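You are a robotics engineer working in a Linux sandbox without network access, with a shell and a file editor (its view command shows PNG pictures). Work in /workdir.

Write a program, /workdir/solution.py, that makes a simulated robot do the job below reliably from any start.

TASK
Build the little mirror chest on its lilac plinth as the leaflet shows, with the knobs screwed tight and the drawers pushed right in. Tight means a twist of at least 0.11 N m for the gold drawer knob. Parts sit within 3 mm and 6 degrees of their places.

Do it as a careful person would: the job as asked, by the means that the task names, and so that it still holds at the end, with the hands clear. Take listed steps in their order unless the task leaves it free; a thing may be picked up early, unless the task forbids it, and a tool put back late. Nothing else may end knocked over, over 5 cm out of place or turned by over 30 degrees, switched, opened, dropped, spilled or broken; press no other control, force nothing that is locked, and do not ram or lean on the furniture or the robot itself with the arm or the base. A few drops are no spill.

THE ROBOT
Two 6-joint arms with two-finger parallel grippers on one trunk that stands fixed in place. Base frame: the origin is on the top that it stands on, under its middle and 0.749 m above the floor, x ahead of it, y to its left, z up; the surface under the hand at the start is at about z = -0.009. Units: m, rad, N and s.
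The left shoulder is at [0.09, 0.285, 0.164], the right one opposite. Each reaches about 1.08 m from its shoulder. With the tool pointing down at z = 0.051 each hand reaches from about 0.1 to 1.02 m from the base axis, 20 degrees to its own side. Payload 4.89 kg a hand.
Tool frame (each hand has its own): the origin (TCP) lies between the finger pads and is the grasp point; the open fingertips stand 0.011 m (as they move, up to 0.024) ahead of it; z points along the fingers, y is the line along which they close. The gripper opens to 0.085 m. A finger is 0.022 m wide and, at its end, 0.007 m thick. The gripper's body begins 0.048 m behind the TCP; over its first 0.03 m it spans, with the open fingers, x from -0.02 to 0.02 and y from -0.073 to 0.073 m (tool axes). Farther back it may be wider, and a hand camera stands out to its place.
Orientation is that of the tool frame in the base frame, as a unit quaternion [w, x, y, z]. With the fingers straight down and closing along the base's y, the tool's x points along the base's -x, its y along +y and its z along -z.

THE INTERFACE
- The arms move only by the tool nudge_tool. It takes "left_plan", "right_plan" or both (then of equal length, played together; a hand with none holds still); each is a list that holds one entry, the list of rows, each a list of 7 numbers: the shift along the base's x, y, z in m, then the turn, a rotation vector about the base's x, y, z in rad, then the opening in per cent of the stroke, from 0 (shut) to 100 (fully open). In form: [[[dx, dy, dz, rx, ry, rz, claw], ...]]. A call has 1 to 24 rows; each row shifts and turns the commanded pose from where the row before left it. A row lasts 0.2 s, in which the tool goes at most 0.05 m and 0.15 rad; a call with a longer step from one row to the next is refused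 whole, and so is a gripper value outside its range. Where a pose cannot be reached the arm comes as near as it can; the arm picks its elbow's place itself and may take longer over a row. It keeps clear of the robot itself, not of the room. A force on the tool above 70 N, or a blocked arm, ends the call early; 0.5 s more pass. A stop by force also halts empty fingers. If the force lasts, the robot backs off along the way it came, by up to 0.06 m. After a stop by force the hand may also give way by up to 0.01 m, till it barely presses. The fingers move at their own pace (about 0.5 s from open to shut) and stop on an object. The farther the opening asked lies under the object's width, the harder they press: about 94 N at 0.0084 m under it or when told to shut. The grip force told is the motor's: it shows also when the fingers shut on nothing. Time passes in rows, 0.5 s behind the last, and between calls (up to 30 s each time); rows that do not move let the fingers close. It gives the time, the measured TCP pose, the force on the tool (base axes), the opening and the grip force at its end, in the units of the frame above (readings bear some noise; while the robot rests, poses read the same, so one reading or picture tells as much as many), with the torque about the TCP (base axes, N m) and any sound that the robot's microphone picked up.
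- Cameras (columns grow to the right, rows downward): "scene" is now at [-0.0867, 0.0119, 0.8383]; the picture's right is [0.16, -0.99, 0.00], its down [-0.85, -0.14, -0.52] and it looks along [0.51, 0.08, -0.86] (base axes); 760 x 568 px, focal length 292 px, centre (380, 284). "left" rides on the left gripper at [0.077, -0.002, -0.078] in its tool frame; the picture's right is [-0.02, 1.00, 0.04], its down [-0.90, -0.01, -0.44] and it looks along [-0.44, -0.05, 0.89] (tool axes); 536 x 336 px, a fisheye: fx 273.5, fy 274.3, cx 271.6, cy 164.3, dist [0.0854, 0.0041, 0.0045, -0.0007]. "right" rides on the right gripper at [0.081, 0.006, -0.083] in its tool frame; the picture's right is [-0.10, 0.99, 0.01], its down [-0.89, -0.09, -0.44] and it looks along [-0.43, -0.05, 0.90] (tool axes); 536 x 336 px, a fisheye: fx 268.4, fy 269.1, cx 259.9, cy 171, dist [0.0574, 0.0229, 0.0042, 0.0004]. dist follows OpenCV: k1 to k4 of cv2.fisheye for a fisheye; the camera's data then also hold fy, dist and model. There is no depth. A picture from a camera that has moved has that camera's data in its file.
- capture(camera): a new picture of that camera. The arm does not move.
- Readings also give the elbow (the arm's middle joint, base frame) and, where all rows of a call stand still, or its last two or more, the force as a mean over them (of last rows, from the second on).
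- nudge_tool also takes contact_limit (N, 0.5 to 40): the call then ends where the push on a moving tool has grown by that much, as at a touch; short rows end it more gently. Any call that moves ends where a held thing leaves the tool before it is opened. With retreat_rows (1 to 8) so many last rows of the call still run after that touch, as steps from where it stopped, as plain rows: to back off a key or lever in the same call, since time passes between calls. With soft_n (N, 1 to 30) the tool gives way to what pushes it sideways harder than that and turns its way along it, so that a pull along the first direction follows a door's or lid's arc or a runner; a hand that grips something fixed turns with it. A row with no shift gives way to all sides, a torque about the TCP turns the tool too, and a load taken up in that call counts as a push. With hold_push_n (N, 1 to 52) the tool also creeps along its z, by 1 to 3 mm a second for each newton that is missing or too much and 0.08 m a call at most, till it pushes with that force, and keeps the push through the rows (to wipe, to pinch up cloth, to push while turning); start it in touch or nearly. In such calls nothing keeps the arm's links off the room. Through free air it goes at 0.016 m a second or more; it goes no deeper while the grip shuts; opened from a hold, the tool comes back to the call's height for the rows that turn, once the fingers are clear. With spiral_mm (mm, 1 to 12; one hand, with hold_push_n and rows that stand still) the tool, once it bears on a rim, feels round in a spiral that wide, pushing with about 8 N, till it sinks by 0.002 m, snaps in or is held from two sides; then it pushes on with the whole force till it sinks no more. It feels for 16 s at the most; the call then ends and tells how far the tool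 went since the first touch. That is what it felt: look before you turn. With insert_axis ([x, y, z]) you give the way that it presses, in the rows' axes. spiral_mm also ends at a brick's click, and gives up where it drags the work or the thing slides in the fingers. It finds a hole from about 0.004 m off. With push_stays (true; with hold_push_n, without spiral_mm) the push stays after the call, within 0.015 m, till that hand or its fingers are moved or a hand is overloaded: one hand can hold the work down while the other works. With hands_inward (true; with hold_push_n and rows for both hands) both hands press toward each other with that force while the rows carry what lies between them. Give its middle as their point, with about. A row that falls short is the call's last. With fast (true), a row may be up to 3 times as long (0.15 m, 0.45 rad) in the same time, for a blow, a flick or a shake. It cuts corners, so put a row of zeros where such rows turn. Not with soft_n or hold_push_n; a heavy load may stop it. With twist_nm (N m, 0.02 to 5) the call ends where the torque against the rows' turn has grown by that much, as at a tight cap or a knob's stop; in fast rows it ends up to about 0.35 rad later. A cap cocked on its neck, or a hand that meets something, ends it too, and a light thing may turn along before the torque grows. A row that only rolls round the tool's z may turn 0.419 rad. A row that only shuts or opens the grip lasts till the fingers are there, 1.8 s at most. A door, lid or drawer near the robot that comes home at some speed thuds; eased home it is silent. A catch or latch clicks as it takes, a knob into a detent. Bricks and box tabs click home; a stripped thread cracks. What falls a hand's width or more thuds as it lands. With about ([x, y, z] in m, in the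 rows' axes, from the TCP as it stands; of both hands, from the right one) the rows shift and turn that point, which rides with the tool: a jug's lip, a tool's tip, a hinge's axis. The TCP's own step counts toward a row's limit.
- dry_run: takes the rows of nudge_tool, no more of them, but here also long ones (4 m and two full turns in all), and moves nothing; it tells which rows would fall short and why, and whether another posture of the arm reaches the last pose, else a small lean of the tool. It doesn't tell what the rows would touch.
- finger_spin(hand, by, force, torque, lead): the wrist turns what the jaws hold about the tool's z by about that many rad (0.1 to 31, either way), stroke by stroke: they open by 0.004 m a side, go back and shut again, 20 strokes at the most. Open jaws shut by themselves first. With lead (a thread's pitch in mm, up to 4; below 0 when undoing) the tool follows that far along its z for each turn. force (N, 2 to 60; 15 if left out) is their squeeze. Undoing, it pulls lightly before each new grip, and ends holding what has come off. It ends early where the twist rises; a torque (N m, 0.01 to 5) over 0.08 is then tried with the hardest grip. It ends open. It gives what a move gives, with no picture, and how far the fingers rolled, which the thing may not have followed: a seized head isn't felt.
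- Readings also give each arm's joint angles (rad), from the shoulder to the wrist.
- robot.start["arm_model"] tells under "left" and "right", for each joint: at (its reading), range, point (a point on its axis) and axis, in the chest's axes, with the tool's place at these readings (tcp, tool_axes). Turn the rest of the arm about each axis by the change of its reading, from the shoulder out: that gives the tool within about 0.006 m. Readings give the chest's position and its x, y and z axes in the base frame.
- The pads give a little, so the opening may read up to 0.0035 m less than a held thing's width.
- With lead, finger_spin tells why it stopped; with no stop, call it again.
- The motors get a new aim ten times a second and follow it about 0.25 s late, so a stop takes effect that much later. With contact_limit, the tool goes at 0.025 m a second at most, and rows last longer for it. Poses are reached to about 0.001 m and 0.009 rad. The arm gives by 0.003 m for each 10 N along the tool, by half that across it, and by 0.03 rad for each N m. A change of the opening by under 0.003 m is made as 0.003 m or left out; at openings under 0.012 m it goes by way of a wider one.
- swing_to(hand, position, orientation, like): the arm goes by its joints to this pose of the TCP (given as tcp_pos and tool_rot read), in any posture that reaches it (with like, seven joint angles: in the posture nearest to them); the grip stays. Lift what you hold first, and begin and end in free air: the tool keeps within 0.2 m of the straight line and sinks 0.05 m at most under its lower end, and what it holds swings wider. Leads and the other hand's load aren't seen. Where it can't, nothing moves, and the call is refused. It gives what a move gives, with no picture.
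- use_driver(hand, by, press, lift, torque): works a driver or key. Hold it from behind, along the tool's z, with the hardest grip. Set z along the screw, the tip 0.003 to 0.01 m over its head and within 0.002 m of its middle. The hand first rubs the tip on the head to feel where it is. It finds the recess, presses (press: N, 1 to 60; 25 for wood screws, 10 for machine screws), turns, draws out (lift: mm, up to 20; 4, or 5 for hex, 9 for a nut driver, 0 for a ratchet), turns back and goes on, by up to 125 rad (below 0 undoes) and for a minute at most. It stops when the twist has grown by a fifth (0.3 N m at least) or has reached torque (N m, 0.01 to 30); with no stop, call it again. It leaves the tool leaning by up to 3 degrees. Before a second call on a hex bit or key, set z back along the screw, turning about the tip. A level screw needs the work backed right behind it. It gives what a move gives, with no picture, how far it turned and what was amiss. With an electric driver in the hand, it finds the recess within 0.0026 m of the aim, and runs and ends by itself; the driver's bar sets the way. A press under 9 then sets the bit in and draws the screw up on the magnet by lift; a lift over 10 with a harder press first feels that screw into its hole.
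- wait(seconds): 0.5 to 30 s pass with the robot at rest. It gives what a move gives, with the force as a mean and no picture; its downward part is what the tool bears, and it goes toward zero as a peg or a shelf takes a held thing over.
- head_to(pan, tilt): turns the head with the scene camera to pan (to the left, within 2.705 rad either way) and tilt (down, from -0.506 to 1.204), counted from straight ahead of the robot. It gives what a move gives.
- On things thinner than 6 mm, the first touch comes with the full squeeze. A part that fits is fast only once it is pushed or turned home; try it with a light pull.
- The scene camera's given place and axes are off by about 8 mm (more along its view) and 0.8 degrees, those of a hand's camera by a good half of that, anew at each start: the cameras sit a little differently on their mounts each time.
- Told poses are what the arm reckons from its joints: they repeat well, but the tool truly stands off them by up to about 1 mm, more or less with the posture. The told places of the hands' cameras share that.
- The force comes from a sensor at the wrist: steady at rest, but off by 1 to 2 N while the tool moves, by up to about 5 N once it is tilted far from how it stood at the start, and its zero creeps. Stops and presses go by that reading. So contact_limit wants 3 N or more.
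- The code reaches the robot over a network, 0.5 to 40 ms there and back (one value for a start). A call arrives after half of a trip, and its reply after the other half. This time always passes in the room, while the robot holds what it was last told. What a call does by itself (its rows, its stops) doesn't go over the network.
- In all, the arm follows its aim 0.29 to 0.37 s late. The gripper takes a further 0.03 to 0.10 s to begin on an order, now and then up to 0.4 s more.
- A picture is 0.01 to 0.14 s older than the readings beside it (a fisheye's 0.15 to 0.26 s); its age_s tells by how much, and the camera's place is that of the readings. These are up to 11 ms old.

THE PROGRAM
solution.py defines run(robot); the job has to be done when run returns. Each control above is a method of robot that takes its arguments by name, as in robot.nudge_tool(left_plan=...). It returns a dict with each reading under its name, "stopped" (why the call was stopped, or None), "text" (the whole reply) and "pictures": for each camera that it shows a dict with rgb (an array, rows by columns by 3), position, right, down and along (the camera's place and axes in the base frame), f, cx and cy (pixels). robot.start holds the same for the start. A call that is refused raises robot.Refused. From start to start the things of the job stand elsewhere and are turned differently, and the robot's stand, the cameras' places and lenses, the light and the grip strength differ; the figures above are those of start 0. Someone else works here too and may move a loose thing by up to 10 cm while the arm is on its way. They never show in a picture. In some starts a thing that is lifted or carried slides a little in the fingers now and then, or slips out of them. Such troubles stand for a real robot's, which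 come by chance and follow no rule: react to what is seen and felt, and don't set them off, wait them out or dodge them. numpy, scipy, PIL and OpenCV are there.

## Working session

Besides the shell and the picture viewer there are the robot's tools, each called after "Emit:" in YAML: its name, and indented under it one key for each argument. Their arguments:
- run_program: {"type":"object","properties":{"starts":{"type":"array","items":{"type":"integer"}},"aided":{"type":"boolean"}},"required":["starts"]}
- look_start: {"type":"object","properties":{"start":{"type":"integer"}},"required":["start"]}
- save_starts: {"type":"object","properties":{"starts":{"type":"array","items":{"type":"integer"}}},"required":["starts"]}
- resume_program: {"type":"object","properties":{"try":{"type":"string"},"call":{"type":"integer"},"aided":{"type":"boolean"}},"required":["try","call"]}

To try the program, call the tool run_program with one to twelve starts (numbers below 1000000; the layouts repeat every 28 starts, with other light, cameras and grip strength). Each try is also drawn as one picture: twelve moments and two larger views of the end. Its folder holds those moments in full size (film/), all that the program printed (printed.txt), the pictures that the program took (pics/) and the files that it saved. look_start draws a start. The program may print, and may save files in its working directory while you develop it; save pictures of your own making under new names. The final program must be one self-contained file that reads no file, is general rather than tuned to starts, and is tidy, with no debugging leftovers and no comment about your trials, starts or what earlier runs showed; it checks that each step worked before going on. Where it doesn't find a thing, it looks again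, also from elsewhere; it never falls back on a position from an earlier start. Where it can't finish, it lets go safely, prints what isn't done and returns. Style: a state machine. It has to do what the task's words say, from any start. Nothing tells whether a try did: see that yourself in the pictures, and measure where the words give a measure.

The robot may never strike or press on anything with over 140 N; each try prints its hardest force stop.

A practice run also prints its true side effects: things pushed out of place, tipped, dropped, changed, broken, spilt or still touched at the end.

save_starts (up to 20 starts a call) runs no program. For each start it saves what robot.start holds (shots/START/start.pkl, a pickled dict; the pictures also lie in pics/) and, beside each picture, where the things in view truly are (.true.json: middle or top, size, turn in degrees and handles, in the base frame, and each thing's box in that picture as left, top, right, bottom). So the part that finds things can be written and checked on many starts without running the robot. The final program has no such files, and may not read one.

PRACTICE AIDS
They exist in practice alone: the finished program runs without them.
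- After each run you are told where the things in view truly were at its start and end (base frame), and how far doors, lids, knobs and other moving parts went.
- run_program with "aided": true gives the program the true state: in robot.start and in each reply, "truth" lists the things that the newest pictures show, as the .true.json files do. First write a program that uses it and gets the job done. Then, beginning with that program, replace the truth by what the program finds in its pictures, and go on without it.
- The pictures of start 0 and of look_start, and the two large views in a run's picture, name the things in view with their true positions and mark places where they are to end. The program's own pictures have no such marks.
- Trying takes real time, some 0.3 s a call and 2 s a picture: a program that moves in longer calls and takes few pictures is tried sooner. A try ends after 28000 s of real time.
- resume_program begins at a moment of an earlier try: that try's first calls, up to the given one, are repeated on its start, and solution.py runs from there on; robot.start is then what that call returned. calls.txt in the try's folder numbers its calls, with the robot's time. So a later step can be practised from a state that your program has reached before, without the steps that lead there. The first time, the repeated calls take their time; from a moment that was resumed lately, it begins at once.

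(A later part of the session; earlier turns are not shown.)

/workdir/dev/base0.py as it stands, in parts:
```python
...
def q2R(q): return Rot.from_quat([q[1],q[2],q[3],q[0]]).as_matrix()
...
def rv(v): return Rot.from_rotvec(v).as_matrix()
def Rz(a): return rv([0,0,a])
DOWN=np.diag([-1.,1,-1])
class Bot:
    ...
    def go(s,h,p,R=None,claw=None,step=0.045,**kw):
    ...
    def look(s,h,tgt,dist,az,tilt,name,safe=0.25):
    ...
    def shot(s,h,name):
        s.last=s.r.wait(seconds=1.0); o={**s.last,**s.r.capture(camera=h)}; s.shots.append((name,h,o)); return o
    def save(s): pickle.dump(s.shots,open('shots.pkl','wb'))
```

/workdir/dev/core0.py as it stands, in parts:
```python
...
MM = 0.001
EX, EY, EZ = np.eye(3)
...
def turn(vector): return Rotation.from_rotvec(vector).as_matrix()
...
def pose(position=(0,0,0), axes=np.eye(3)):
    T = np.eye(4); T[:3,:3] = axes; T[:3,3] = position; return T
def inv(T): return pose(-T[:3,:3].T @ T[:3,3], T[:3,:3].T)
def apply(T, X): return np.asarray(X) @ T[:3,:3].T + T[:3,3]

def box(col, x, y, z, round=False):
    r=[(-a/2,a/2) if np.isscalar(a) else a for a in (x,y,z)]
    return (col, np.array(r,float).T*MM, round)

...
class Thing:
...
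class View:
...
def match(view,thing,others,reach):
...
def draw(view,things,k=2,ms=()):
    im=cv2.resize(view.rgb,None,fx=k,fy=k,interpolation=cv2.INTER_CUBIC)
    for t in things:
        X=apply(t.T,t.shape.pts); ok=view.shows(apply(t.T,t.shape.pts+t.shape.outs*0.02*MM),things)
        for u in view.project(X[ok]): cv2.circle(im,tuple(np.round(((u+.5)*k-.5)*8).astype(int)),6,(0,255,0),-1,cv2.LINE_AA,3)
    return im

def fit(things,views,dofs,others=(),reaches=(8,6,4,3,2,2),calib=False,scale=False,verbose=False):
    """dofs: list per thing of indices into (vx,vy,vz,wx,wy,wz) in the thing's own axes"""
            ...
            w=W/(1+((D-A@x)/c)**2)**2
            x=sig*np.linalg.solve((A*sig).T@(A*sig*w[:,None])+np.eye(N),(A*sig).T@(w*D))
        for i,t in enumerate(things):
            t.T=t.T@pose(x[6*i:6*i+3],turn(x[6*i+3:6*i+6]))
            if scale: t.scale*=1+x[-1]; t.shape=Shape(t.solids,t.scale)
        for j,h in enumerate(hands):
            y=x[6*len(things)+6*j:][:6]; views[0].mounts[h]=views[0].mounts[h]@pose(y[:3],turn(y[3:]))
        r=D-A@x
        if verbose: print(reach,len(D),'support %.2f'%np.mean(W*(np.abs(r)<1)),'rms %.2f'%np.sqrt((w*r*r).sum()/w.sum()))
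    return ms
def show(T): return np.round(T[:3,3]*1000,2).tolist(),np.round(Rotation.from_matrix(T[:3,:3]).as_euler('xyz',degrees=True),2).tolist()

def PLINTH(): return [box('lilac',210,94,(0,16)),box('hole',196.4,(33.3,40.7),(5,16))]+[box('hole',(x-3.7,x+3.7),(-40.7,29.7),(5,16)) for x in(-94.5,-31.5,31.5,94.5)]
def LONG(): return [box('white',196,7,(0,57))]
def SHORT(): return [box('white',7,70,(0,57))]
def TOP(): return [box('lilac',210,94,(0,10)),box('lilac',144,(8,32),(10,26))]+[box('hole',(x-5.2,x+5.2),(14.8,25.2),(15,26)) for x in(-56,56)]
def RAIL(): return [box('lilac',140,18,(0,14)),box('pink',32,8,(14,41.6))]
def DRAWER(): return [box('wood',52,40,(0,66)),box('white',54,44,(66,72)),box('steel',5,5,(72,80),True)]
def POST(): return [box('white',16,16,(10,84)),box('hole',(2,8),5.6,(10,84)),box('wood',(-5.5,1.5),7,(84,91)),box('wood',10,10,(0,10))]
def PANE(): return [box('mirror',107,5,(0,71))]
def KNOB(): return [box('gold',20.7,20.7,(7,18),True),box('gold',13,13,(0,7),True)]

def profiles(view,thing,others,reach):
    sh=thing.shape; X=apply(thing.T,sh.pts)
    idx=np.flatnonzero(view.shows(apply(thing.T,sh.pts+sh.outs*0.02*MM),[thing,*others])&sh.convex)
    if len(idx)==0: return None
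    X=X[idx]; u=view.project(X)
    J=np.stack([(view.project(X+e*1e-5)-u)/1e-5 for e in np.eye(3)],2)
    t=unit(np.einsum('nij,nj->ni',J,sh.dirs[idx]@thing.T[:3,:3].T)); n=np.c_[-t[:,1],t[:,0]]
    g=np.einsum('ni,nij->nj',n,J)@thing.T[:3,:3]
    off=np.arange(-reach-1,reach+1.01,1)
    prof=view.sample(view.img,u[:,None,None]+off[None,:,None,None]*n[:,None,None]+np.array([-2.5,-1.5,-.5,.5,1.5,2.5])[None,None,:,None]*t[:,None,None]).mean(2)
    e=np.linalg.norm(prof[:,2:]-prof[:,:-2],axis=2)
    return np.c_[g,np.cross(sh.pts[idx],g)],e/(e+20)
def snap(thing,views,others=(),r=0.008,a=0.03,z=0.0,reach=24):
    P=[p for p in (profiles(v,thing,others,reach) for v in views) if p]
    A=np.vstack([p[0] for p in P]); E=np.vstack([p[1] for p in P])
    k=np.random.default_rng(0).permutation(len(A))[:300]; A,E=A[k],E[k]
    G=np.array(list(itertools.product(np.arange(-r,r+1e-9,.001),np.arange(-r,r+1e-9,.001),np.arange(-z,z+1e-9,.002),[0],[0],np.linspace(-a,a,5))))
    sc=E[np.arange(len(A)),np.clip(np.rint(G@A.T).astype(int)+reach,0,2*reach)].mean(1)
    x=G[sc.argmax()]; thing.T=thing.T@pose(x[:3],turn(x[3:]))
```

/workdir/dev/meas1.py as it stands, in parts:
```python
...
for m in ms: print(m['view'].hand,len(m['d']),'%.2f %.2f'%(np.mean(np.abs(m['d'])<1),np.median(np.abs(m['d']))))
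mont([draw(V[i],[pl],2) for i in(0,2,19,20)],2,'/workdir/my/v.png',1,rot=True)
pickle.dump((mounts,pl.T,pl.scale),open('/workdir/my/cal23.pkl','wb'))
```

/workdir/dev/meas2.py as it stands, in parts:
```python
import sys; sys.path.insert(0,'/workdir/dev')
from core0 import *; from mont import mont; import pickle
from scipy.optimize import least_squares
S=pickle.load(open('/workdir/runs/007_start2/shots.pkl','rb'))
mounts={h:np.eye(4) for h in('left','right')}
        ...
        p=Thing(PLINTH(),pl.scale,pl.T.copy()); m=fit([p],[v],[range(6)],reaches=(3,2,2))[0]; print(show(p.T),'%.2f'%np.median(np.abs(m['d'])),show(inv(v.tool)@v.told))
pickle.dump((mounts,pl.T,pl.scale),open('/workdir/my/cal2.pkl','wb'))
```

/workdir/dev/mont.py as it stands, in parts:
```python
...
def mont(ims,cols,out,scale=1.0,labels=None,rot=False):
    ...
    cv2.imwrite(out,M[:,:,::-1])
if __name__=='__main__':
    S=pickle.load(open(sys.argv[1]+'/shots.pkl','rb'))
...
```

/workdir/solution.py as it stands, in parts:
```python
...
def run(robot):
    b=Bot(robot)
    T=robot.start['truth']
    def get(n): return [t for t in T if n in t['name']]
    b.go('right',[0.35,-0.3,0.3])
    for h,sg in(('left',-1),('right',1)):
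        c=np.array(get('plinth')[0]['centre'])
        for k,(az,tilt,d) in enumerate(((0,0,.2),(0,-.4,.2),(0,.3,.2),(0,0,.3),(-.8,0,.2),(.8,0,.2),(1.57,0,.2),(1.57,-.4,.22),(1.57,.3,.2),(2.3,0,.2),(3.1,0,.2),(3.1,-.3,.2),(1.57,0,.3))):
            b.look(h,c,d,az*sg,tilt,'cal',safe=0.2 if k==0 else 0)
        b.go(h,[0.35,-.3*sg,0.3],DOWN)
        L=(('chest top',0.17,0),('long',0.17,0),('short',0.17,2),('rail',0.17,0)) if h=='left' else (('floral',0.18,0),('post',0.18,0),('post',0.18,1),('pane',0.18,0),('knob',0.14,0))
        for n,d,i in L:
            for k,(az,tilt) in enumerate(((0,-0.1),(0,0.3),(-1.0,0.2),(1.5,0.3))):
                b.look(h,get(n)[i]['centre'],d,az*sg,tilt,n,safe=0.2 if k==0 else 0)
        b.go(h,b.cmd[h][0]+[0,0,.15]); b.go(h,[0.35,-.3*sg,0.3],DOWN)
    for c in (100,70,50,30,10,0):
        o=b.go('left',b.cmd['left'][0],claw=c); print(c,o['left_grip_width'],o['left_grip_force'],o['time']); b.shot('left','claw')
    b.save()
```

```bash
cd /workdir; sed -i 's/006_start2/007_start2/' dev/meas2.py; python3 dev/meas2.py
```

```text
left ([1.06, 3.45, -1.23], [-0.37, 0.17, 0.41]) ([325.78, 119.98, -5.01], [-0.16, 0.28, -89.81])
4 6953 support 0.92 rms 0.29
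3 6968 support 0.92 rms 0.26
2 6968 support 0.93 rms 0.21
2 6968 support 0.93 rms 0.21
2 6968 support 0.93 rms 0.21
left ([1.11, 2.71, -0.95], [-0.56, 0.15, 0.14]) ([325.81, 119.92, -5.12], [-0.15, 0.15, -89.56]) 194.77637269592591
([325.81, 119.94, -5.03], [0.13, 0.06, -89.64]) 0.21 ([79.41, 3.3, -77.29], [-26.28, 4.32, 90.55])
([326.01, 119.87, -4.91], [0.01, 0.06, -89.58]) 0.22 ([79.39, 3.25, -77.13], [-26.35, 4.32, 90.47])
([325.9, 120.08, -5.31], [0.09, 0.09, -89.6]) 0.16 ([79.54, 3.57, -77.05], [-26.34, 4.28, 90.5])
([325.86, 120.17, -5.34], [0.06, 0.22, -89.52]) 0.20 ([79.57, 3.24, -76.83], [-26.33, 4.34, 90.49])
([325.99, 119.93, -5.15], [0.32, 0.12, -89.57]) 0.22 ([79.45, 3.44, -77.16], [-26.37, 4.37, 90.58])
([325.96, 119.93, -5.33], [0.04, 0.04, -89.59]) 0.13 ([79.48, 3.42, -76.94], [-26.32, 4.31, 90.6])
([325.62, 119.92, -5.06], [-0.17, 0.22, -89.56]) 0.21 ([79.39, 3.31, -77.31], [-26.32, 4.22, 90.54])
([325.6, 119.93, -4.74], [-0.04, 0.16, -89.58]) 0.20 ([79.5, 3.29, -77.03], [-26.3, 4.21, 90.5])
([325.43, 119.77, -5.08], [-0.29, 0.22, -89.64]) 0.26 ([79.3, 3.13, -77.18], [-26.36, 4.31, 90.52])
([325.77, 119.96, -5.26], [-1.16, 0.26, -89.58]) 0.15 ([79.48, 3.16, -77.19], [-26.4, 4.3, 90.53])
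([325.88, 119.87, -5.08], [-0.51, 0.26, -89.62]) 0.22 ([79.53, 3.34, -77.1], [-26.47, 4.23, 90.53])
([325.84, 119.69, -5.08], [-0.56, 0.28, -89.59]) 0.18 ([79.56, 3.79, -77.18], [-26.48, 4.24, 90.62])
([325.34, 120.33, -4.33], [-0.09, 0.34, -89.6]) 0.19 ([79.49, 3.42, -77.21], [-26.4, 4.27, 90.55])
right ([-1.3, 3.51, 2.39], [0.1, -0.65, -0.27]) ([326.12, 119.75, -4.81], [-0.15, 0.05, -89.46])
4 7051 support 0.94 rms 0.28
3 7056 support 0.94 rms 0.25
2 7055 support 0.94 rms 0.20
2 7032 support 0.94 rms 0.20
2 7031 support 0.94 rms 0.20
right ([-1.62, 3.04, 2.95], [-0.04, -0.56, -0.3]) ([326.11, 119.81, -4.62], [-0.18, 0.1, -89.39]) 194.0513948477691
([326.29, 119.74, -4.76], [0.17, 0.17, -89.41]) 0.22 ([79.5, 4.55, -76.99], [-26.44, 0.68, 83.66])
([326.12, 119.71, -4.54], [-0.1, 0.15, -89.4]) 0.19 ([79.69, 4.73, -76.88], [-26.48, 0.67, 83.67])
([325.83, 119.88, -4.81], [0.05, 0.07, -89.36]) 0.17 ([79.48, 4.55, -77.23], [-26.41, 0.68, 83.61])
([325.85, 119.65, -4.76], [0.13, 0.19, -89.34]) 0.18 ([79.79, 4.11, -76.89], [-26.48, 0.69, 83.67])
([326.36, 119.92, -4.62], [0.16, 0.07, -89.4]) 0.15 ([79.67, 4.71, -77.29], [-26.47, 0.62, 83.63])
([326.35, 119.86, -4.67], [0.5, 0.03, -89.41]) 0.23 ([79.29, 4.51, -77.2], [-26.49, 0.73, 83.62])
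([326.14, 119.85, -4.42], [-0.29, 0.04, -89.39]) 0.16 ([79.6, 4.48, -77.21], [-26.63, 0.73, 83.69])
([325.88, 119.61, -4.66], [-0.69, 0.18, -89.37]) 0.20 ([79.71, 4.76, -76.76], [-26.61, 0.66, 83.61])
([326.14, 119.77, -4.48], [-0.2, 0.1, -89.38]) 0.15 ([79.5, 4.74, -77.08], [-26.62, 0.69, 83.63])
([326.09, 119.87, -4.6], [-0.53, 0.12, -89.42]) 0.19 ([79.53, 4.76, -77.13], [-26.55, 0.6, 83.69])
([326.21, 119.58, -4.52], [-0.24, 0.25, -89.47]) 0.24 ([79.88, 4.8, -77.09], [-26.65, 0.6, 83.69])
([326.07, 119.95, -4.6], [-0.37, 0.12, -89.4]) 0.19 ([79.5, 4.31, -77.25], [-26.64, 0.61, 83.64])
([325.82, 119.41, -3.68], [-0.45, -0.02, -89.36]) 0.15 ([79.76, 4.83, -77.14], [-26.62, 0.68, 83.67])
```

```bash
cd /workdir; cat > dev/ba.py <<'EOF'
import sys; sys.path.insert(0,'/workdir/dev')
from core0 import *; from mont import mont; import pickle
def ba(items,mounts,allviews,reaches,intr=(0,1,2,3,4),geom=True,calib=True,others=()):
    """items: (thing, views, dofs)"""
    hands=['left','right']
    offs=np.cumsum([0]+[7+6*len(t.solids) for t,_,_ in items]); N=offs[-1]+22
    for reach in reaches:
        A,D,W=[],[],[]
        for i,(t,vs,dof) in enumerate(items):
            for v in vs:
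                m=match(v,t,[o for o,_,_ in items if o is not t]+list(others),reach)
                if m is None: continue
                a=np.zeros((len(m['d']),N)); g=m['g']@t.T[:3,:3]; x=t.shape.pts[m['idx']]
                a[:,offs[i]:offs[i]+7]=np.c_[g,np.cross(x,g),(g*x).sum(1)]
                own=t.shape.own[m['idx']]; fr=t.shape.frac[m['idx']]; r=np.arange(len(own))
                for k in range(3):
                    a[r,offs[i]+7+6*own+k]=g[:,k]*(1-fr[:,k])*t.scale; a[r,offs[i]+10+6*own+k]=g[:,k]*fr[:,k]*t.scale
                g=m['g']@v.T[:3,:3]; x=apply(inv(v.T),m['X']); j=offs[-1]+11*hands.index(v.hand)
                du=m['u']-[v.P['cx']-.5,v.P['cy']-.5]; n=m['n']
                a[:,j:j+11]=np.c_[-g,-np.cross(x,g),(du*n).sum(1),du[:,1]*n[:,1],n,(du*n).sum(1)*(du**2).sum(1)/v.P['f']**2*.85]
                A.append(a); D.append(m['d']); W.append(m['w'])
        A,D,W=np.vstack(A),np.hstack(D),np.hstack(W)
        sig=np.full(N,1e-9)
        for i,(t,vs,dof) in enumerate(items):
            for k in dof: sig[offs[i]+k]=0.003 if k<3 else 0.05
            if geom:
                for b,sol in enumerate(t.solids):
                    sig[offs[i]+7+6*b:][:6]=geom*np.array([1,1,1e-6 if sol[0]=='hole' else 1]*2)*.0002
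        if calib:
          for j in range(2):
            sig[offs[-1]+11*j:][:6]=[.003]*3+[.01]*3
            for k in intr: sig[offs[-1]+11*j+6+k]=[.01,.01,3,3,.01][k]
        x=np.zeros(N)
        for c in (reach,reach/2,reach/3,reach/4):
            w=W/(1+((D-A@x)/c)**2)**2
            x=sig*np.linalg.solve((A*sig).T@(A*sig*w[:,None])+np.eye(N),(A*sig).T@(w*D))
        for i,(t,vs,dof) in enumerate(items):
            y=x[offs[i]:offs[i+1]]; t.T=t.T@pose(y[:3],turn(y[3:6])); t.scale*=1+y[6]
            sh=t.shape
            for b,sol in enumerate(t.solids): sol[1][:]+=y[7+6*b:13+6*b].reshape(2,3)
            sh.bounds=np.array([s[1] for s in t.solids])*t.scale
            for b in np.flatnonzero(sh.hollow):
                par=[k for k in range(b) if not sh.hollow[k]][-1]
                sh.bounds[par,1,2]=sh.bounds[b,1,2]; t.solids[par][1][1,2]=t.solids[b][1][1,2]
            sh.pts=sh.bounds[sh.own,0]+sh.frac*(sh.bounds[sh.own,1]-sh.bounds[sh.own,0])
        for j,h in enumerate(hands):
            y=x[offs[-1]+11*j:][:11]; mounts[h]=mounts[h]@pose(y[:3],turn(y[3:6]))
            for v in allviews:
                if v.hand==h:
                    P=v.P; P['f']*=1+y[6]; P['fy']*=1+y[6]+y[7]; P['cx']+=y[8]; P['cy']+=y[9]; P['dist']=P['dist']+[y[10],0,0,0]
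        r=D-A@x
    print(reach,len(D),'support %.2f'%np.mean(W*(np.abs(r)<1)),'rms %.3f'%np.sqrt((w*r*r).sum()/w.sum()),'med %.3f'%np.median(np.abs(r)))
def report(t):
    print(show(t.T),round(t.scale*210,2))
    for c,b,r in t.solids: print('   ',c,np.round(b.T*1000,2).tolist(),'size',np.round((b[1]-b[0])*1000,2),'mid',np.round(b.mean(0)*1000,2)[:2])
if __name__=='__main__':
    S=pickle.load(open('/workdir/runs/007_start2/shots.pkl','rb'))
    mounts,T,s=pickle.load(open('/workdir/my/cal2.pkl','rb'))
    V=[View(o,h,mounts) for n,h,o in S]
    vs=[v for v,(n,hh,o) in zip(V,S) if n=='cal']
    def intr():
        for v in(vs[0],vs[-1]): print([np.round(v.P[k],4).tolist() for k in('f','fy','cx','cy','dist')],show(mounts[v.hand]))
    intr()
    pl=Thing(PLINTH(),s,T)
    ba([(pl,vs,range(7))],mounts,V,(3,2,2,2),intr=(),geom=False); intr()
    ba([(pl,vs,range(7))],mounts,V,(2,2,2,2),intr=()); intr(); report(pl)
    ba([(pl,vs,range(7))],mounts,V,(2,2,2,2,2,2)); intr(); report(pl)
    for v in vs:
        p=Thing(PLINTH(),pl.scale,pl.T.copy()); p.shape=pl.shape; m=fit([p],[v],[range(6)],reaches=(3,2,2))[0]; print(show(p.T),'%.2f'%np.median(np.abs(m['d'])))
    pickle.dump((V,mounts,pl),open('/workdir/my/cal2b.pkl','wb'))
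EOF
python3 dev/ba.py
```

```text
[279.8, 280.6, 262.9, 161.4, [0.0651, 0.0141, 0.0043, 0.0]] ([1.11, 2.71, -0.95], [-0.56, 0.15, 0.14])
[260.2, 260.9, 260.1, 165.0, [0.0749, 0.0212, 0.0052, -0.0001]] ([-1.62, 3.04, 2.95], [-0.04, -0.56, -0.3])
2 13973 support 0.93 rms 0.236 med 0.247
[279.8, 280.6, 262.9, 161.4, [0.0651, 0.0141, 0.0043, 0.0]] ([1.21, 2.69, -1.1], [-0.59, 0.14, -0.03])
[260.2, 260.9, 260.1, 165.0, [0.0749, 0.0212, 0.0052, -0.0001]] ([-1.51, 2.92, 2.58], [-0.05, -0.57, -0.3])
2 13969 support 0.95 rms 0.211 med 0.194
[279.8, 280.6, 262.9, 161.4, [0.0651, 0.0141, 0.0043, 0.0]] ([1.33, 2.58, -1.59], [-0.61, 0.13, -0.06])
[260.2, 260.9, 260.1, 165.0, [0.0749, 0.0212, 0.0052, -0.0001]] ([-1.35, 2.82, 2.11], [-0.08, -0.61, -0.33])
([326.13, 119.89, -5.06], [-0.18, 0.08, -89.37]) 195.18
    lilac [[-105.06, 104.99], [-47.42, 46.64], [2.98, 16.0]] size [210.05  94.06  13.02] mid [-0.03 -0.39]
    hole [[-98.23, 98.28], [33.31, 40.89], [5.0, 16.0]] size [196.51   7.58  11.  ] mid [3.00e-02 3.71e+01]
    hole [[-98.28, -90.7], [-40.71, 29.86], [5.0, 16.0]] size [ 7.57 70.57 11.  ] mid [-94.49  -5.43]
    hole [[-35.26, -27.74], [-40.7, 29.85], [5.0, 16.0]] size [ 7.52 70.55 11.  ] mid [-31.5   -5.42]
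    hole [[27.73, 35.24], [-40.69, 29.86], [5.0, 16.0]] size [ 7.51 70.55 11.  ] mid [31.48 -5.42]
    hole [[90.73, 98.29], [-40.69, 29.81], [5.0, 16.0]] size [ 7.56 70.5  11.  ] mid [94.51 -5.44]
2 13998 support 0.95 rms 0.206 med 0.186
[281.6079, 282.5229, 259.6529, 160.4391, [0.0623, 0.0141, 0.0043, 0.0]] ([1.1, 2.43, -1.46], [-0.45, -0.47, 0.01])
[261.3118, 262.2732, 258.9115, 165.3199, [0.0649, 0.0212, 0.0052, -0.0001]] ([-1.34, 2.61, 2.86], [-0.19, -0.87, -0.26])
([326.14, 119.89, -5.15], [-0.15, 0.07, -89.45]) 194.02
    lilac [[-105.1, 105.04], [-47.41, 46.62], [3.41, 16.0]] size [210.14  94.03  12.59] mid [-0.03 -0.4 ]
    hole [[-98.24, 98.29], [33.29, 40.86], [5.0, 16.0]] size [196.53   7.57  11.  ] mid [3.000e-02 3.708e+01]
    hole [[-98.29, -90.71], [-40.73, 29.87], [5.0, 16.0]] size [ 7.58 70.6  11.  ] mid [-94.5   -5.43]
    hole [[-35.23, -27.71], [-40.68, 29.85], [5.0, 16.0]] size [ 7.52 70.52 11.  ] mid [-31.47  -5.42]
    hole [[27.71, 35.22], [-40.67, 29.85], [5.0, 16.0]] size [ 7.51 70.52 11.  ] mid [31.47 -5.41]
    hole [[90.72, 98.29], [-40.66, 29.8], [5.0, 16.0]] size [ 7.57 70.46 11.  ] mid [94.51 -5.43]
([325.91, 120.01, -4.96], [-0.12, -0.12, -89.55]) 0.12
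([326.31, 119.97, -4.96], [0.04, -0.11, -89.47]) 0.15
([326.09, 120.14, -5.24], [-0.04, -0.06, -89.57]) 0.12
([326.22, 120.31, -5.43], [-0.05, 0.05, -89.47]) 0.15
([325.96, 119.91, -5.03], [0.24, -0.0, -89.51]) 0.10
([326.11, 119.98, -5.28], [-0.22, -0.05, -89.51]) 0.08
([325.97, 119.94, -5.11], [-0.31, 0.15, -89.48]) 0.14
([326.0, 119.85, -4.92], [-0.17, 0.06, -89.46]) 0.15
([325.77, 119.74, -5.22], [-0.29, 0.08, -89.53]) 0.13
([326.11, 119.97, -4.99], [-0.48, 0.27, -89.51]) 0.11
([326.03, 119.8, -5.0], [-0.21, 0.37, -89.54]) 0.12
([326.03, 119.6, -5.08], [-0.17, 0.38, -89.47]) 0.15
([325.8, 119.92, -4.81], [-0.14, 0.18, -89.5]) 0.20
([326.36, 119.84, -5.25], [-0.27, 0.08, -89.46]) 0.12
([326.17, 119.8, -5.19], [-0.02, 0.1, -89.46]) 0.13
([326.22, 119.98, -5.29], [-0.18, 0.02, -89.45]) 0.11
([326.24, 119.7, -5.56], [-0.18, 0.05, -89.46]) 0.12
([326.56, 119.96, -5.22], [-0.27, 0.0, -89.49]) 0.07
([326.47, 119.95, -5.27], [0.21, -0.01, -89.47]) 0.10
([326.29, 119.91, -5.06], [0.1, 0.07, -89.49]) 0.12
([326.04, 119.61, -5.41], [-0.0, 0.14, -89.46]) 0.13
([326.3, 119.97, -5.05], [0.05, 0.12, -89.5]) 0.13
([326.26, 119.83, -5.07], [0.01, 0.12, -89.49]) 0.08
([326.48, 119.51, -4.95], [0.06, 0.25, -89.52]) 0.12
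([326.36, 119.87, -5.16], [0.15, 0.12, -89.46]) 0.12
([325.96, 120.09, -5.14], [-0.19, 0.09, -89.45]) 0.15
```

```bash
cd /workdir; python3 - <<'EOF'
s=open('dev/core0.py').read()
s=s.replace("box('lilac',210,94,(0,16)),box('hole',196.4,(33.3,40.7),(5,16))]+[box('hole',(x-3.7,x+3.7),(-40.7,29.7),(5,16))","box('lilac',210,94,(3,16)),box('hole',196.5,(33.75,41.25),(5,16))]+[box('hole',(x-3.75,x+3.75),(-40.25,30.25),(5,16))")
open('dev/core0.py','w').write(s)
EOF
cat > dev/meas3.py <<'EOF'
import sys; sys.path.insert(0,'/workdir/dev')
from ba import *
V,mounts,pl=pickle.load(open('/workdir/my/cal2b.pkl','rb'))
S=pickle.load(open('/workdir/runs/007_start2/shots.pkl','rb'))
s=194.6/210
def th(sol,x,y,z,yaw): return Thing(sol,s,pose([x,y,z],turn(EZ*np.radians(yaw))))
def vs(*names): return [v for v,(n,hh,o) in zip(V,S) if n in names]
R=range(6); F=(0,1,5); z=-.0052
items=[(th(PLINTH(),.3258,.1199,z,-89.46),vs('cal'),R),
(th(TOP(),.515,.45,z,175),vs('chest top','long','rail'),F),
(th(LONG(),.382,.364,0,95),vs('long','short','rail'),R),
*[(th(SHORT(),x,y,0,95),vs('long','short'),R) for x,y in((.299,.434),(.304,.383),(.309,.331),(.314,.279))],
(th(RAIL(),.451,.295,z,92),vs('rail','long'),F),
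(th(DRAWER(),.322,-.08,z,87),vs('floral','post','pane'),F),
(th(DRAWER(),.316,-.153,z,-71),vs('floral','post','pane'),F),
(th(POST(),.45,-.023,0,-113),vs('post','pane'),(0,1,2,5)),
(th(POST(),.397,-.201,0,-12),vs('post','pane'),(0,1,2,5)),
(th(PANE(),.423,-.112,0,74),vs('post','pane'),R),
(th(KNOB(),.173,.051,z,0),vs('knob'),(0,1)),
(th([box('wood',224,140,(0,15))],.3345,.360,z,95),vs('long','short'),F),
(th([box('wood',254,52,(0,15))],.423,-.112,z,74),vs('post','pane'),F),
]
things=[i[0] for i in items]
for t,v,d in items[1:]: snap(t,v,[o for o in things if o is not t],r=0.002 if t not in things[-2:] else .008,a=.01)
ba(items,mounts,V,(4,3,3),geom=False,calib=False)
ba(items,mounts,V,(6,5,4,3,3,2,2),geom=2,calib=False)
ba(items,mounts,V,(2,2,2),geom=1,calib=True)
for t in things: report(t)
pickle.dump((V,mounts,things),open('/workdir/my/cal2c.pkl','wb'))
mont([draw(v,things,2) for v in(vs('short')[1],vs('floral')[2],vs('pane')[1],vs('chest top')[1])],2,'/workdir/my/v.png',.9,rot=True)
for v in(V[0],vs('knob')[0]): print([np.round(v.P[k],4).tolist() for k in('f','fy','cx','cy','dist')],show(mounts[v.hand]))
EOF
python3 dev/meas3.py
```

```text
3 32667 support 0.79 rms 0.329 med 0.338
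2 32762 support 0.89 rms 0.228 med 0.237
2 32728 support 0.89 rms 0.213 med 0.202
([325.75, 119.88, -5.21], [-0.17, 0.11, -89.55]) 194.6
    lilac [[-105.16, 105.1], [-47.06, 47.09], [3.41, 16.0]] size [210.26  94.15  12.59] mid [-0.03  0.01]
    hole [[-98.25, 98.32], [33.75, 41.32], [5.0, 16.0]] size [196.56   7.57  11.  ] mid [ 0.04 37.53]
    hole [[-98.35, -90.77], [-40.3, 30.27], [5.0, 16.0]] size [ 7.57 70.58 11.  ] mid [-94.56  -5.01]
    hole [[-35.28, -27.76], [-40.27, 30.26], [5.0, 16.0]] size [ 7.52 70.53 11.  ] mid [-31.52  -5.01]
    hole [[27.73, 35.26], [-40.28, 30.28], [5.0, 16.0]] size [ 7.52 70.56 11.  ] mid [31.49 -5.  ]
    hole [[90.8, 98.36], [-40.28, 30.23], [5.0, 16.0]] size [ 7.57 70.51 11.  ] mid [94.58 -5.03]
([513.82, 449.84, -5.2], [-0.0, 0.0, 174.79]) 194.6
    lilac [[-104.94, 105.02], [-47.15, 47.19], [0.83, 8.1]] size [209.97  94.34   7.27] mid [0.04 0.02]
    lilac [[-71.87, 71.96], [8.09, 32.08], [10.0, 26.0]] size [143.84  23.99  16.  ] mid [ 0.04 20.09]
    hole [[-61.16, -50.96], [14.69, 25.04], [15.0, 26.0]] size [10.2  10.36 11.  ] mid [-56.06  19.86]
    hole [[50.74, 61.21], [14.82, 25.23], [15.0, 26.0]] size [10.48 10.41 11.  ] mid [55.97 20.03]
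([382.0, 364.0, -0.89], [-0.81, 0.05, 95.31]) 194.6
    white [[-97.88, 97.88], [-3.25, 3.26], [0.0, 57.01]] size [195.76   6.52  57.01] mid [-0.  0.]
([298.17, 435.21, -0.69], [-0.07, -1.12, 95.54]) 194.6
    white [[-3.21, 3.21], [-34.69, 34.68], [0.0, 57.0]] size [ 6.42 69.37 57.  ] mid [ 0. -0.]
([303.1, 382.6, -0.6], [0.09, -0.16, 95.62]) 194.6
    white [[-3.13, 3.13], [-34.69, 34.68], [-0.0, 57.01]] size [ 6.26 69.37 57.01] mid [ 0. -0.]
([308.09, 330.93, -0.63], [0.22, -0.41, 95.36]) 194.6
    white [[-3.28, 3.28], [-34.58, 34.58], [0.0, 57.0]] size [ 6.55 69.16 57.  ] mid [-0. -0.]
([312.84, 279.4, -0.67], [0.01, -0.43, 95.32]) 194.6
    white [[-3.06, 3.06], [-34.7, 34.7], [0.0, 57.0]] size [ 6.12 69.39 57.  ] mid [-0.  0.]
([450.02, 295.58, -5.2], [0.0, -0.0, 91.57]) 194.6
    lilac [[-69.96, 69.96], [-9.07, 9.08], [0.59, 15.89]] size [139.93  18.15  15.3 ] mid [-0.  0.]
    pink [[-16.0, 16.0], [-4.0, 4.0], [14.0, 41.6]] size [32.   8.  27.6] mid [0. 0.]
([322.08, -79.67, -5.2], [-0.0, -0.0, 86.83]) 194.6
    wood [[-26.5, 26.47], [-21.57, 19.42], [2.28, 66.0]] size [52.97 41.   63.72] mid [-0.02 -1.08]
    white [[-27.07, 27.0], [-21.5, 22.59], [66.68, 72.16]] size [54.07 44.09  5.48] mid [-0.03  0.55]
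    steel [[-1.34, 1.44], [-1.1, 2.15], [72.0, 80.16]] size [2.77 3.25 8.16] mid [0.05 0.52]
([315.29, -152.3, -5.2], [-0.0, 0.0, -71.54]) 194.6
    wood [[-26.42, 26.53], [-21.35, 19.42], [2.02, 66.0]] size [52.96 40.77 63.98] mid [ 0.05 -0.96]
    white [[-27.0, 27.11], [-21.57, 22.52], [66.49, 72.14]] size [54.11 44.09  5.65] mid [0.06 0.47]
    steel [[-1.55, 1.33], [-0.98, 1.96], [72.0, 80.12]] size [2.88 2.94 8.12] mid [-0.11  0.49]
([449.52, -22.76, -0.91], [0.0, -0.0, -112.9]) 194.6
    white [[-7.76, 7.9], [-7.88, 8.05], [11.72, 84.0]] size [15.66 15.93 72.28] mid [0.07 0.09]
    hole [[3.06, 7.99], [-2.97, 3.12], [10.0, 84.0]] size [ 4.93  6.09 74.  ] mid [5.52 0.08]
    wood [[-6.1, 0.91], [-3.87, 3.55], [84.0, 90.82]] size [7.01 7.42 6.82] mid [-2.59 -0.16]
    wood [[-5.0, 5.0], [-5.0, 5.0], [0.0, 10.0]] size [10. 10. 10.] mid [0. 0.]
([396.69, -200.93, -0.96], [0.0, -0.0, -11.82]) 194.6
    white [[-7.49, 8.31], [-7.83, 7.94], [12.46, 84.0]] size [15.81 15.78 71.54] mid [0.41 0.05]
    hole [[1.71, 7.91], [-3.15, 3.03], [10.0, 84.0]] size [ 6.2   6.18 74.  ] mid [ 4.81 -0.06]
    wood [[-5.81, 1.37], [-3.44, 3.45], [84.0, 90.68]] size [7.18 6.89 6.68] mid [-2.22  0.  ]
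    wood [[-5.0, 5.0], [-5.0, 5.0], [0.0, 10.0]] size [10. 10. 10.] mid [0. 0.]
([424.15, -111.94, -0.81], [-0.92, 0.23, 73.39]) 194.6
    mirror [[-53.03, 53.03], [-2.44, 2.43], [-0.0, 71.0]] size [106.05   4.87  71.  ] mid [ 0.   -0.01]
([172.83, 51.05, -5.2], [-0.0, 0.0, -0.57]) 194.6
    gold [[-9.74, 9.88], [-9.86, 10.01], [7.14, 16.71]] size [19.62 19.87  9.57] mid [0.07 0.07]
    gold [[-6.77, 6.64], [-6.93, 6.77], [-0.67, 7.0]] size [13.41 13.7   7.67] mid [-0.06 -0.08]
([325.52, 358.62, -5.2], [-0.0, -0.0, 95.4]) 194.6
    wood [[-114.9, 114.94], [-69.71, 69.72], [1.24, 14.29]] size [229.84 139.43  13.05] mid [0.02 0.  ]
([423.25, -111.9, -5.2], [-0.0, -0.0, 73.56]) 194.6
    wood [[-125.2, 125.16], [-25.01, 25.03], [1.55, 14.02]] size [250.36  50.04  12.46] mid [-0.02  0.01]
[281.2406, 282.1487, 261.1886, 160.9606, [0.0632, 0.0141, 0.0043, 0.0]] ([1.12, 2.44, -1.93], [-0.54, -0.17, 0.12])
[260.9006, 261.6208, 258.6286, 164.9175, [0.0722, 0.0212, 0.0052, -0.0001]] ([-1.3, 2.68, 2.23], [-0.07, -0.95, -0.17])
```

View /workdir/my/v.png

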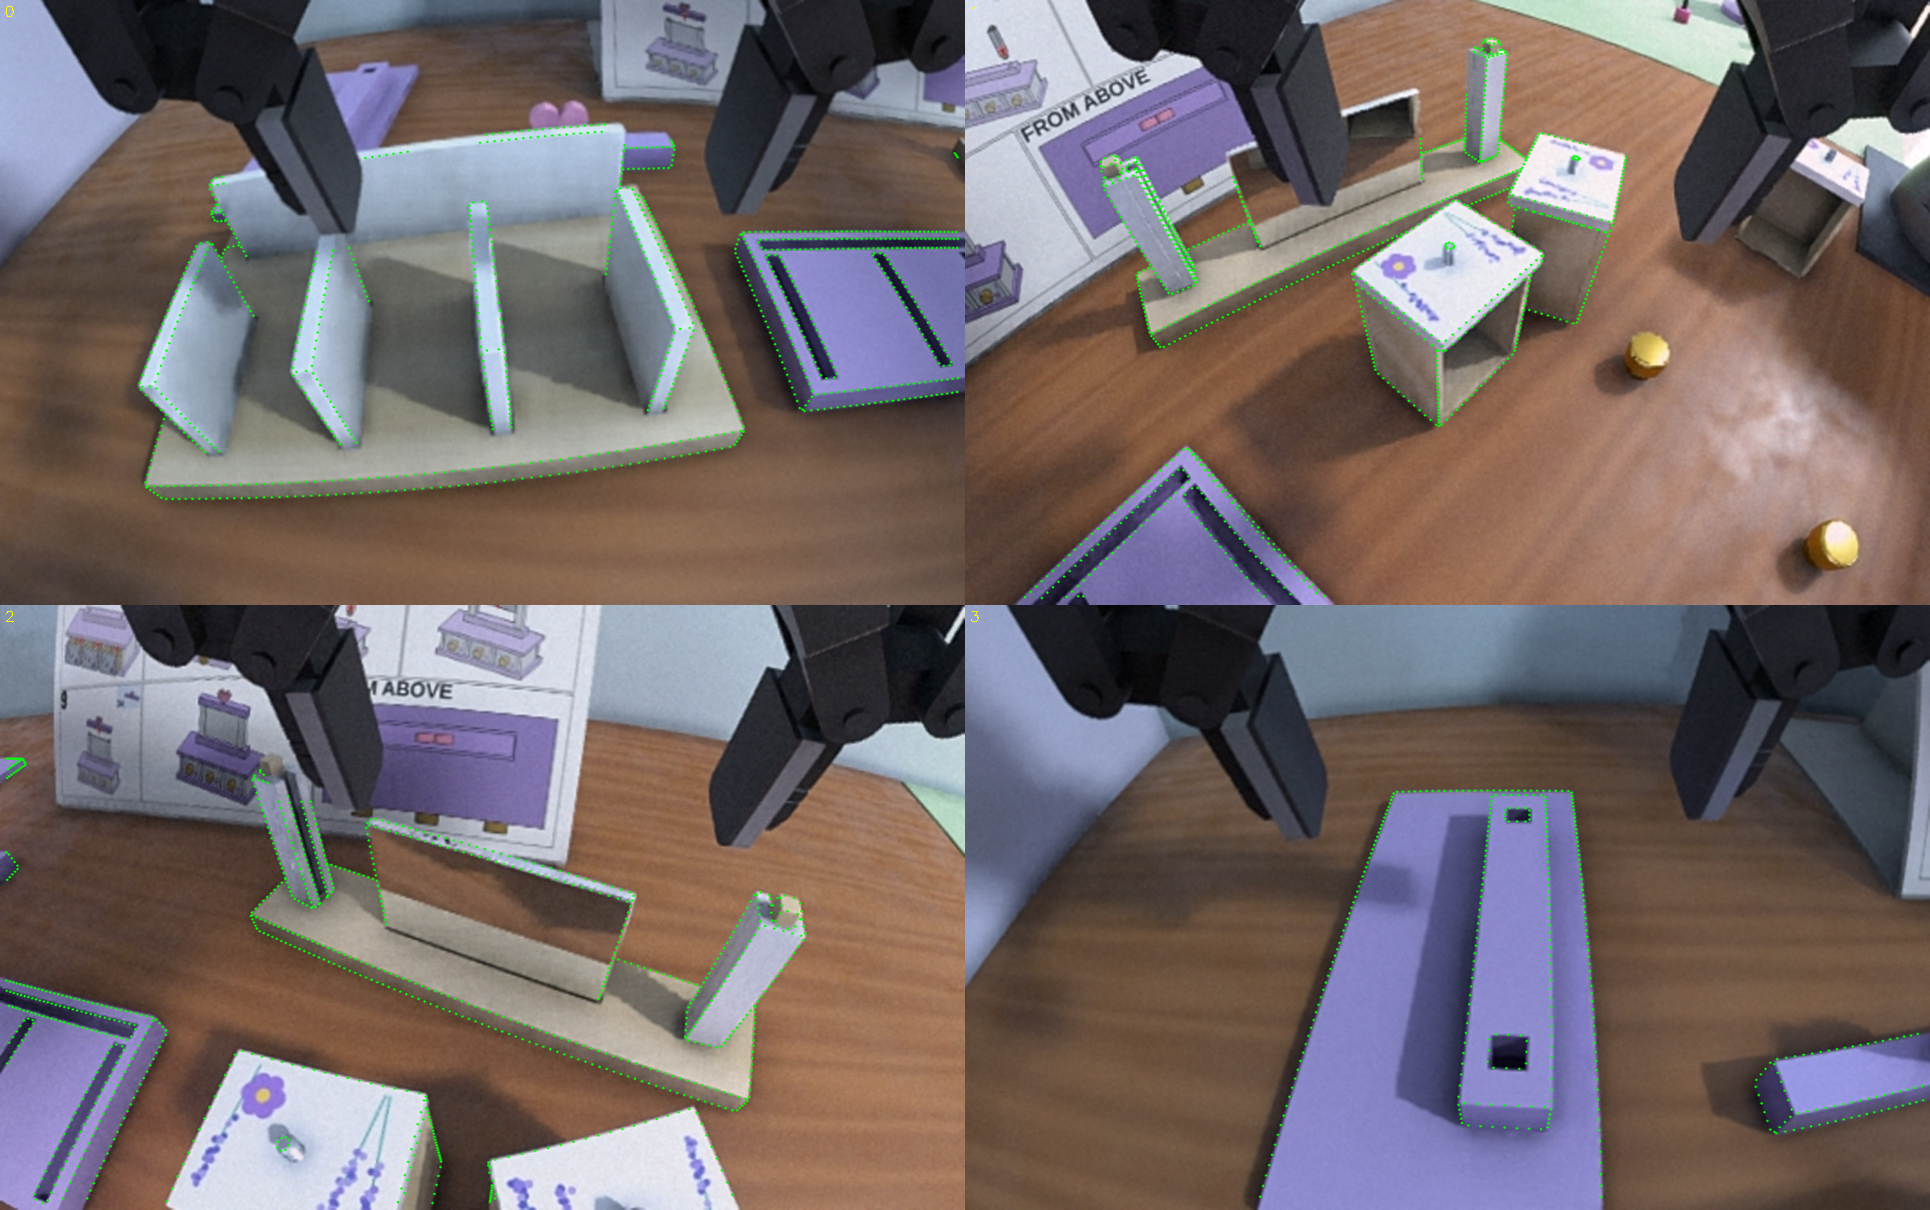

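```bash
cd /workdir
python3 - <<'EOF'
s=open('dev/core0.py').read()
a=s.index('def LONG'); b=s.index('\ndef profiles')
s=s[:a]+'''def LONG(): return [box('white',195.6,6.5,(0,57))]
def SHORT(): return [box('white',6.5,69.5,(0,57))]
def TOP(): return [box('lilac',210,94,(0,8)),box('lilac',144,(8,32),(8,26))]+[box('hole',(x-5.2,x+5.2),(14.8,25.2),(15,26)) for x in(-56,56)]
def RAIL(): return [box('lilac',140,18,(0,16)),box('pink',32,8,(16,41.6))]
def DRAWER(): return [box('wood',53,(-22,19),(0,66)),box('white',54,44,(66,72)),box('steel',5,5,(72,80),True)]
def POST(): return [box('white',16,16,(10,84)),box('hole',(2,8),6,(10,84)),box('wood',(-6,1),7,(84,91)),box('wood',10,10,(0,10))]
def PANE(): return [box('mirror',107,5,(0,71))]
def KNOB(): return [box('gold',20.2,20.2,(7,17.3),True),box('gold',13.5,13.5,(0,7),True)]
'''+s[b:]
open('dev/core0.py','w').write(s)
EOF
cat > dev/exp0.py <<'EOF'
SC=194.6/210; Z0=-.0052
def eul(p,e): return pose(np.array(p)*MM,Rotation.from_euler('xyz',e,degrees=True).as_matrix())
MOUNTS={'left':eul([1.12,2.44,-1.93],[-0.54,-0.17,0.12]),'right':eul([-1.3,2.68,2.23],[-0.07,-0.95,-0.17])}
INTR={'left':[281.2406,282.1487,261.1886,160.9606,[0.0632,0.0141,0.0043,0.0]],'right':[260.9006,261.6208,258.6286,164.9175,[0.0722,0.0212,0.0052,-0.0001]]}
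def view(b,h,name):
    o=b.shot(h,name); o['pictures'][h].update(zip(('f','fy','cx','cy','dist'),INTR[h])); return View(o,h,MOUNTS)
def extra(o): return ' | '.join(l for l in o['text'].split('\n') if not l.startswith(('time','left_','right_','chest','head','left joints','right joints')))
def log(b,h,tag,o=None):
    o=o or b.last
    print(tag,'t',o['time'],'p',np.round(np.array(o[h+'_tcp_pos'])*1000,1),'F',o[h+'_wrist_force'],'M',o[h+'_moment'],'w',o[h+'_grip_width'],o[h+'_grip_force'],extra(o))
def step(b,h,d,w=(0,0,0),still=2,n=1,**kw):
    c=b.claw[h]; b.last=b.r.nudge_tool(**{h+'_plan':[[[*map(float,d),*map(float,w),c]]*n+[[0]*6+[c]]*still]},**kw)
    p,R=b.cmd[h]; b.cmd[h]=(p+np.array(d)*n,rv(np.array(w)*n)@R)
    if b.last['stopped'] or kw: b.cmd[h]=(np.array(b.last[h+'_tcp_pos']),q2R(b.last[h+'_tool_rot']))
    return b.last
def goT(b,h,T,dz=0,**kw): return b.go(h,T[:3,3]+[0,0,dz],T[:3,:3],**kw)
def tool(b,h): return pose(b.last[h+'_tcp_pos'],q2R(b.last[h+'_tool_rot']))
def at(x,y,z,yaw=0): return pose(np.array([x,y,z])*MM*SC,Rz(yaw))
def truth(b,*names):
    for t in b.r.capture(camera='scene')['truth']:
        if any(n in t['name'] for n in names): print('   T',{k:v for k,v in t.items() if k not in('size','box')})
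EOF
cat dev/base0.py dev/core0.py dev/exp0.py > solution.py; cat >> solution.py <<'EOF'
def run(robot):
    b=Bot(robot); h='left'
    b.go('right',[0.35,-0.3,0.3])
    pl=Thing(PLINTH(),SC,eul([325.75,119.88,-5.21],[0,0,-89.55])); built=[]
    walls=[(LONG(),eul([382.0,364.0,-0.7],[-0.81,0.0,95.31]),at(0,37.5,8,np.pi),0,0)]
    for (x,y,r),sx,off in zip(((312.84,279.4,-.43),(308.09,330.93,-.41),(303.1,382.6,-.16),(298.17,435.21,-1.1)),(94.5,31.5,-31.5,-94.5),(0,.5,1.0,2.0)):
        walls.append((SHORT(),eul([x,y,-.65],[0,r,95.45]),at(sx,-5,8,np.pi),-np.pi/2,off))
    for sol,T,goal,gy,off in walls:
        w=Thing(sol,SC,T); G=pose([0,0,57*SC*MM-.001],Rz(gy)@DOWN)
        goT(b,h,T@G,.08,claw=30); goT(b,h,T@G); log(b,h,'at'); goT(b,h,T@G,claw=0); step(b,h,(0,0,0)); log(b,h,'grip')
        step(b,h,(0,0,.002)); log(b,h,'pull')
        goT(b,h,T@G,.08); log(b,h,'up')
        goT(b,h,pl.T@goal@G,.08); goT(b,h,pl.T@goal@G,.012)
        v=view(b,h,'hover'); w.T=v.tool@inv(G); log(b,h,'hover')
        fit([pl,w],[v],[(0,1,5),range(6)],built,reaches=(4,3,2,2)); print('plinth',show(pl.T),'in hand',show(inv(v.tool@inv(G))@w.T),'rel',show(inv(pl.T@goal)@w.T),'tool err',show(inv(pl.T@goal)@v.tool@inv(G)))
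        e=(pl.T@goal)[:3,3]-(v.tool@inv(G))[:3,3]
        step(b,h,(e[0],e[1]+off*MM,-.002)); f0=b.last[h+'_wrist_force'][2]
        for k in range(30):
            step(b,h,(0,0,-.001)); log(b,h,' in')
            if b.last[h+'_wrist_force'][2]-f0>30: break
        if tool(b,h)[2,3]>(pl.T@goal@G)[2,3]+.005:
            step(b,h,(0,0,.009)); step(b,h,(0,0,0),hold_push_n=25,spiral_mm=3); log(b,h,'spiral')
        v=view(b,h,'in')
        if sol is walls[0][0]:
            p=tool(b,h)[:3,3]; b.go(h,p); log(b,h,'relax')
            for k in range(3): step(b,h,(0,0.002,0)); log(b,h,' drag')
            for k in range(6): step(b,h,(0,0,.002)); log(b,h,' lift')
            truth(b,'plinth','long'); view(b,h,'lifted')
            step(b,h,(0,0,-.003),n=4); step(b,h,(0,-.006,0)); step(b,h,(0,0,-.006)); log(b,h,'back')
        b.go(h,tool(b,h)[:3,3]); b.go(h,b.cmd[h][0],claw=30); b.go(h,b.cmd[h][0]+[0,0,.08])
        v=view(b,h,'after'); w.T=pl.T@goal; fit([pl,w],[v],[(0,1,5),range(6)],built,reaches=(4,3,2,2)); built.append(w); print('plinth',show(pl.T),'rel',show(inv(pl.T)@w.T))
    T=eul([513.82,449.84,-5.2],[0,0,174.79]); G=pose([0,20*SC*MM,8*SC*MM+.026],Rz(np.pi)@rv([0,-.0,0])@DOWN)
    goT(b,h,T@G,.1,claw=55); goT(b,h,T@G); goT(b,h,T@G,claw=0); log(b,h,'grip top'); goT(b,h,T@G,.2); step(b,h,(0,0,0)); log(b,h,'up')
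    b.go(h,[.35,.1,.3],rv([-1.2,0,0])@DOWN)
    b.look('right',[.35,.1,.3],.22,1.57,1.1,'under',safe=0); b.look('right',[.35,.1,.3],.22,1.2,1.0,'under',safe=0)
    b.go('right',[.35,-.3,.3],DOWN)
    goT(b,h,pl.T@at(0,0,65)@G,.03); view(b,h,'top hover')
    b.save()
EOF
```

```text
(no output)
```

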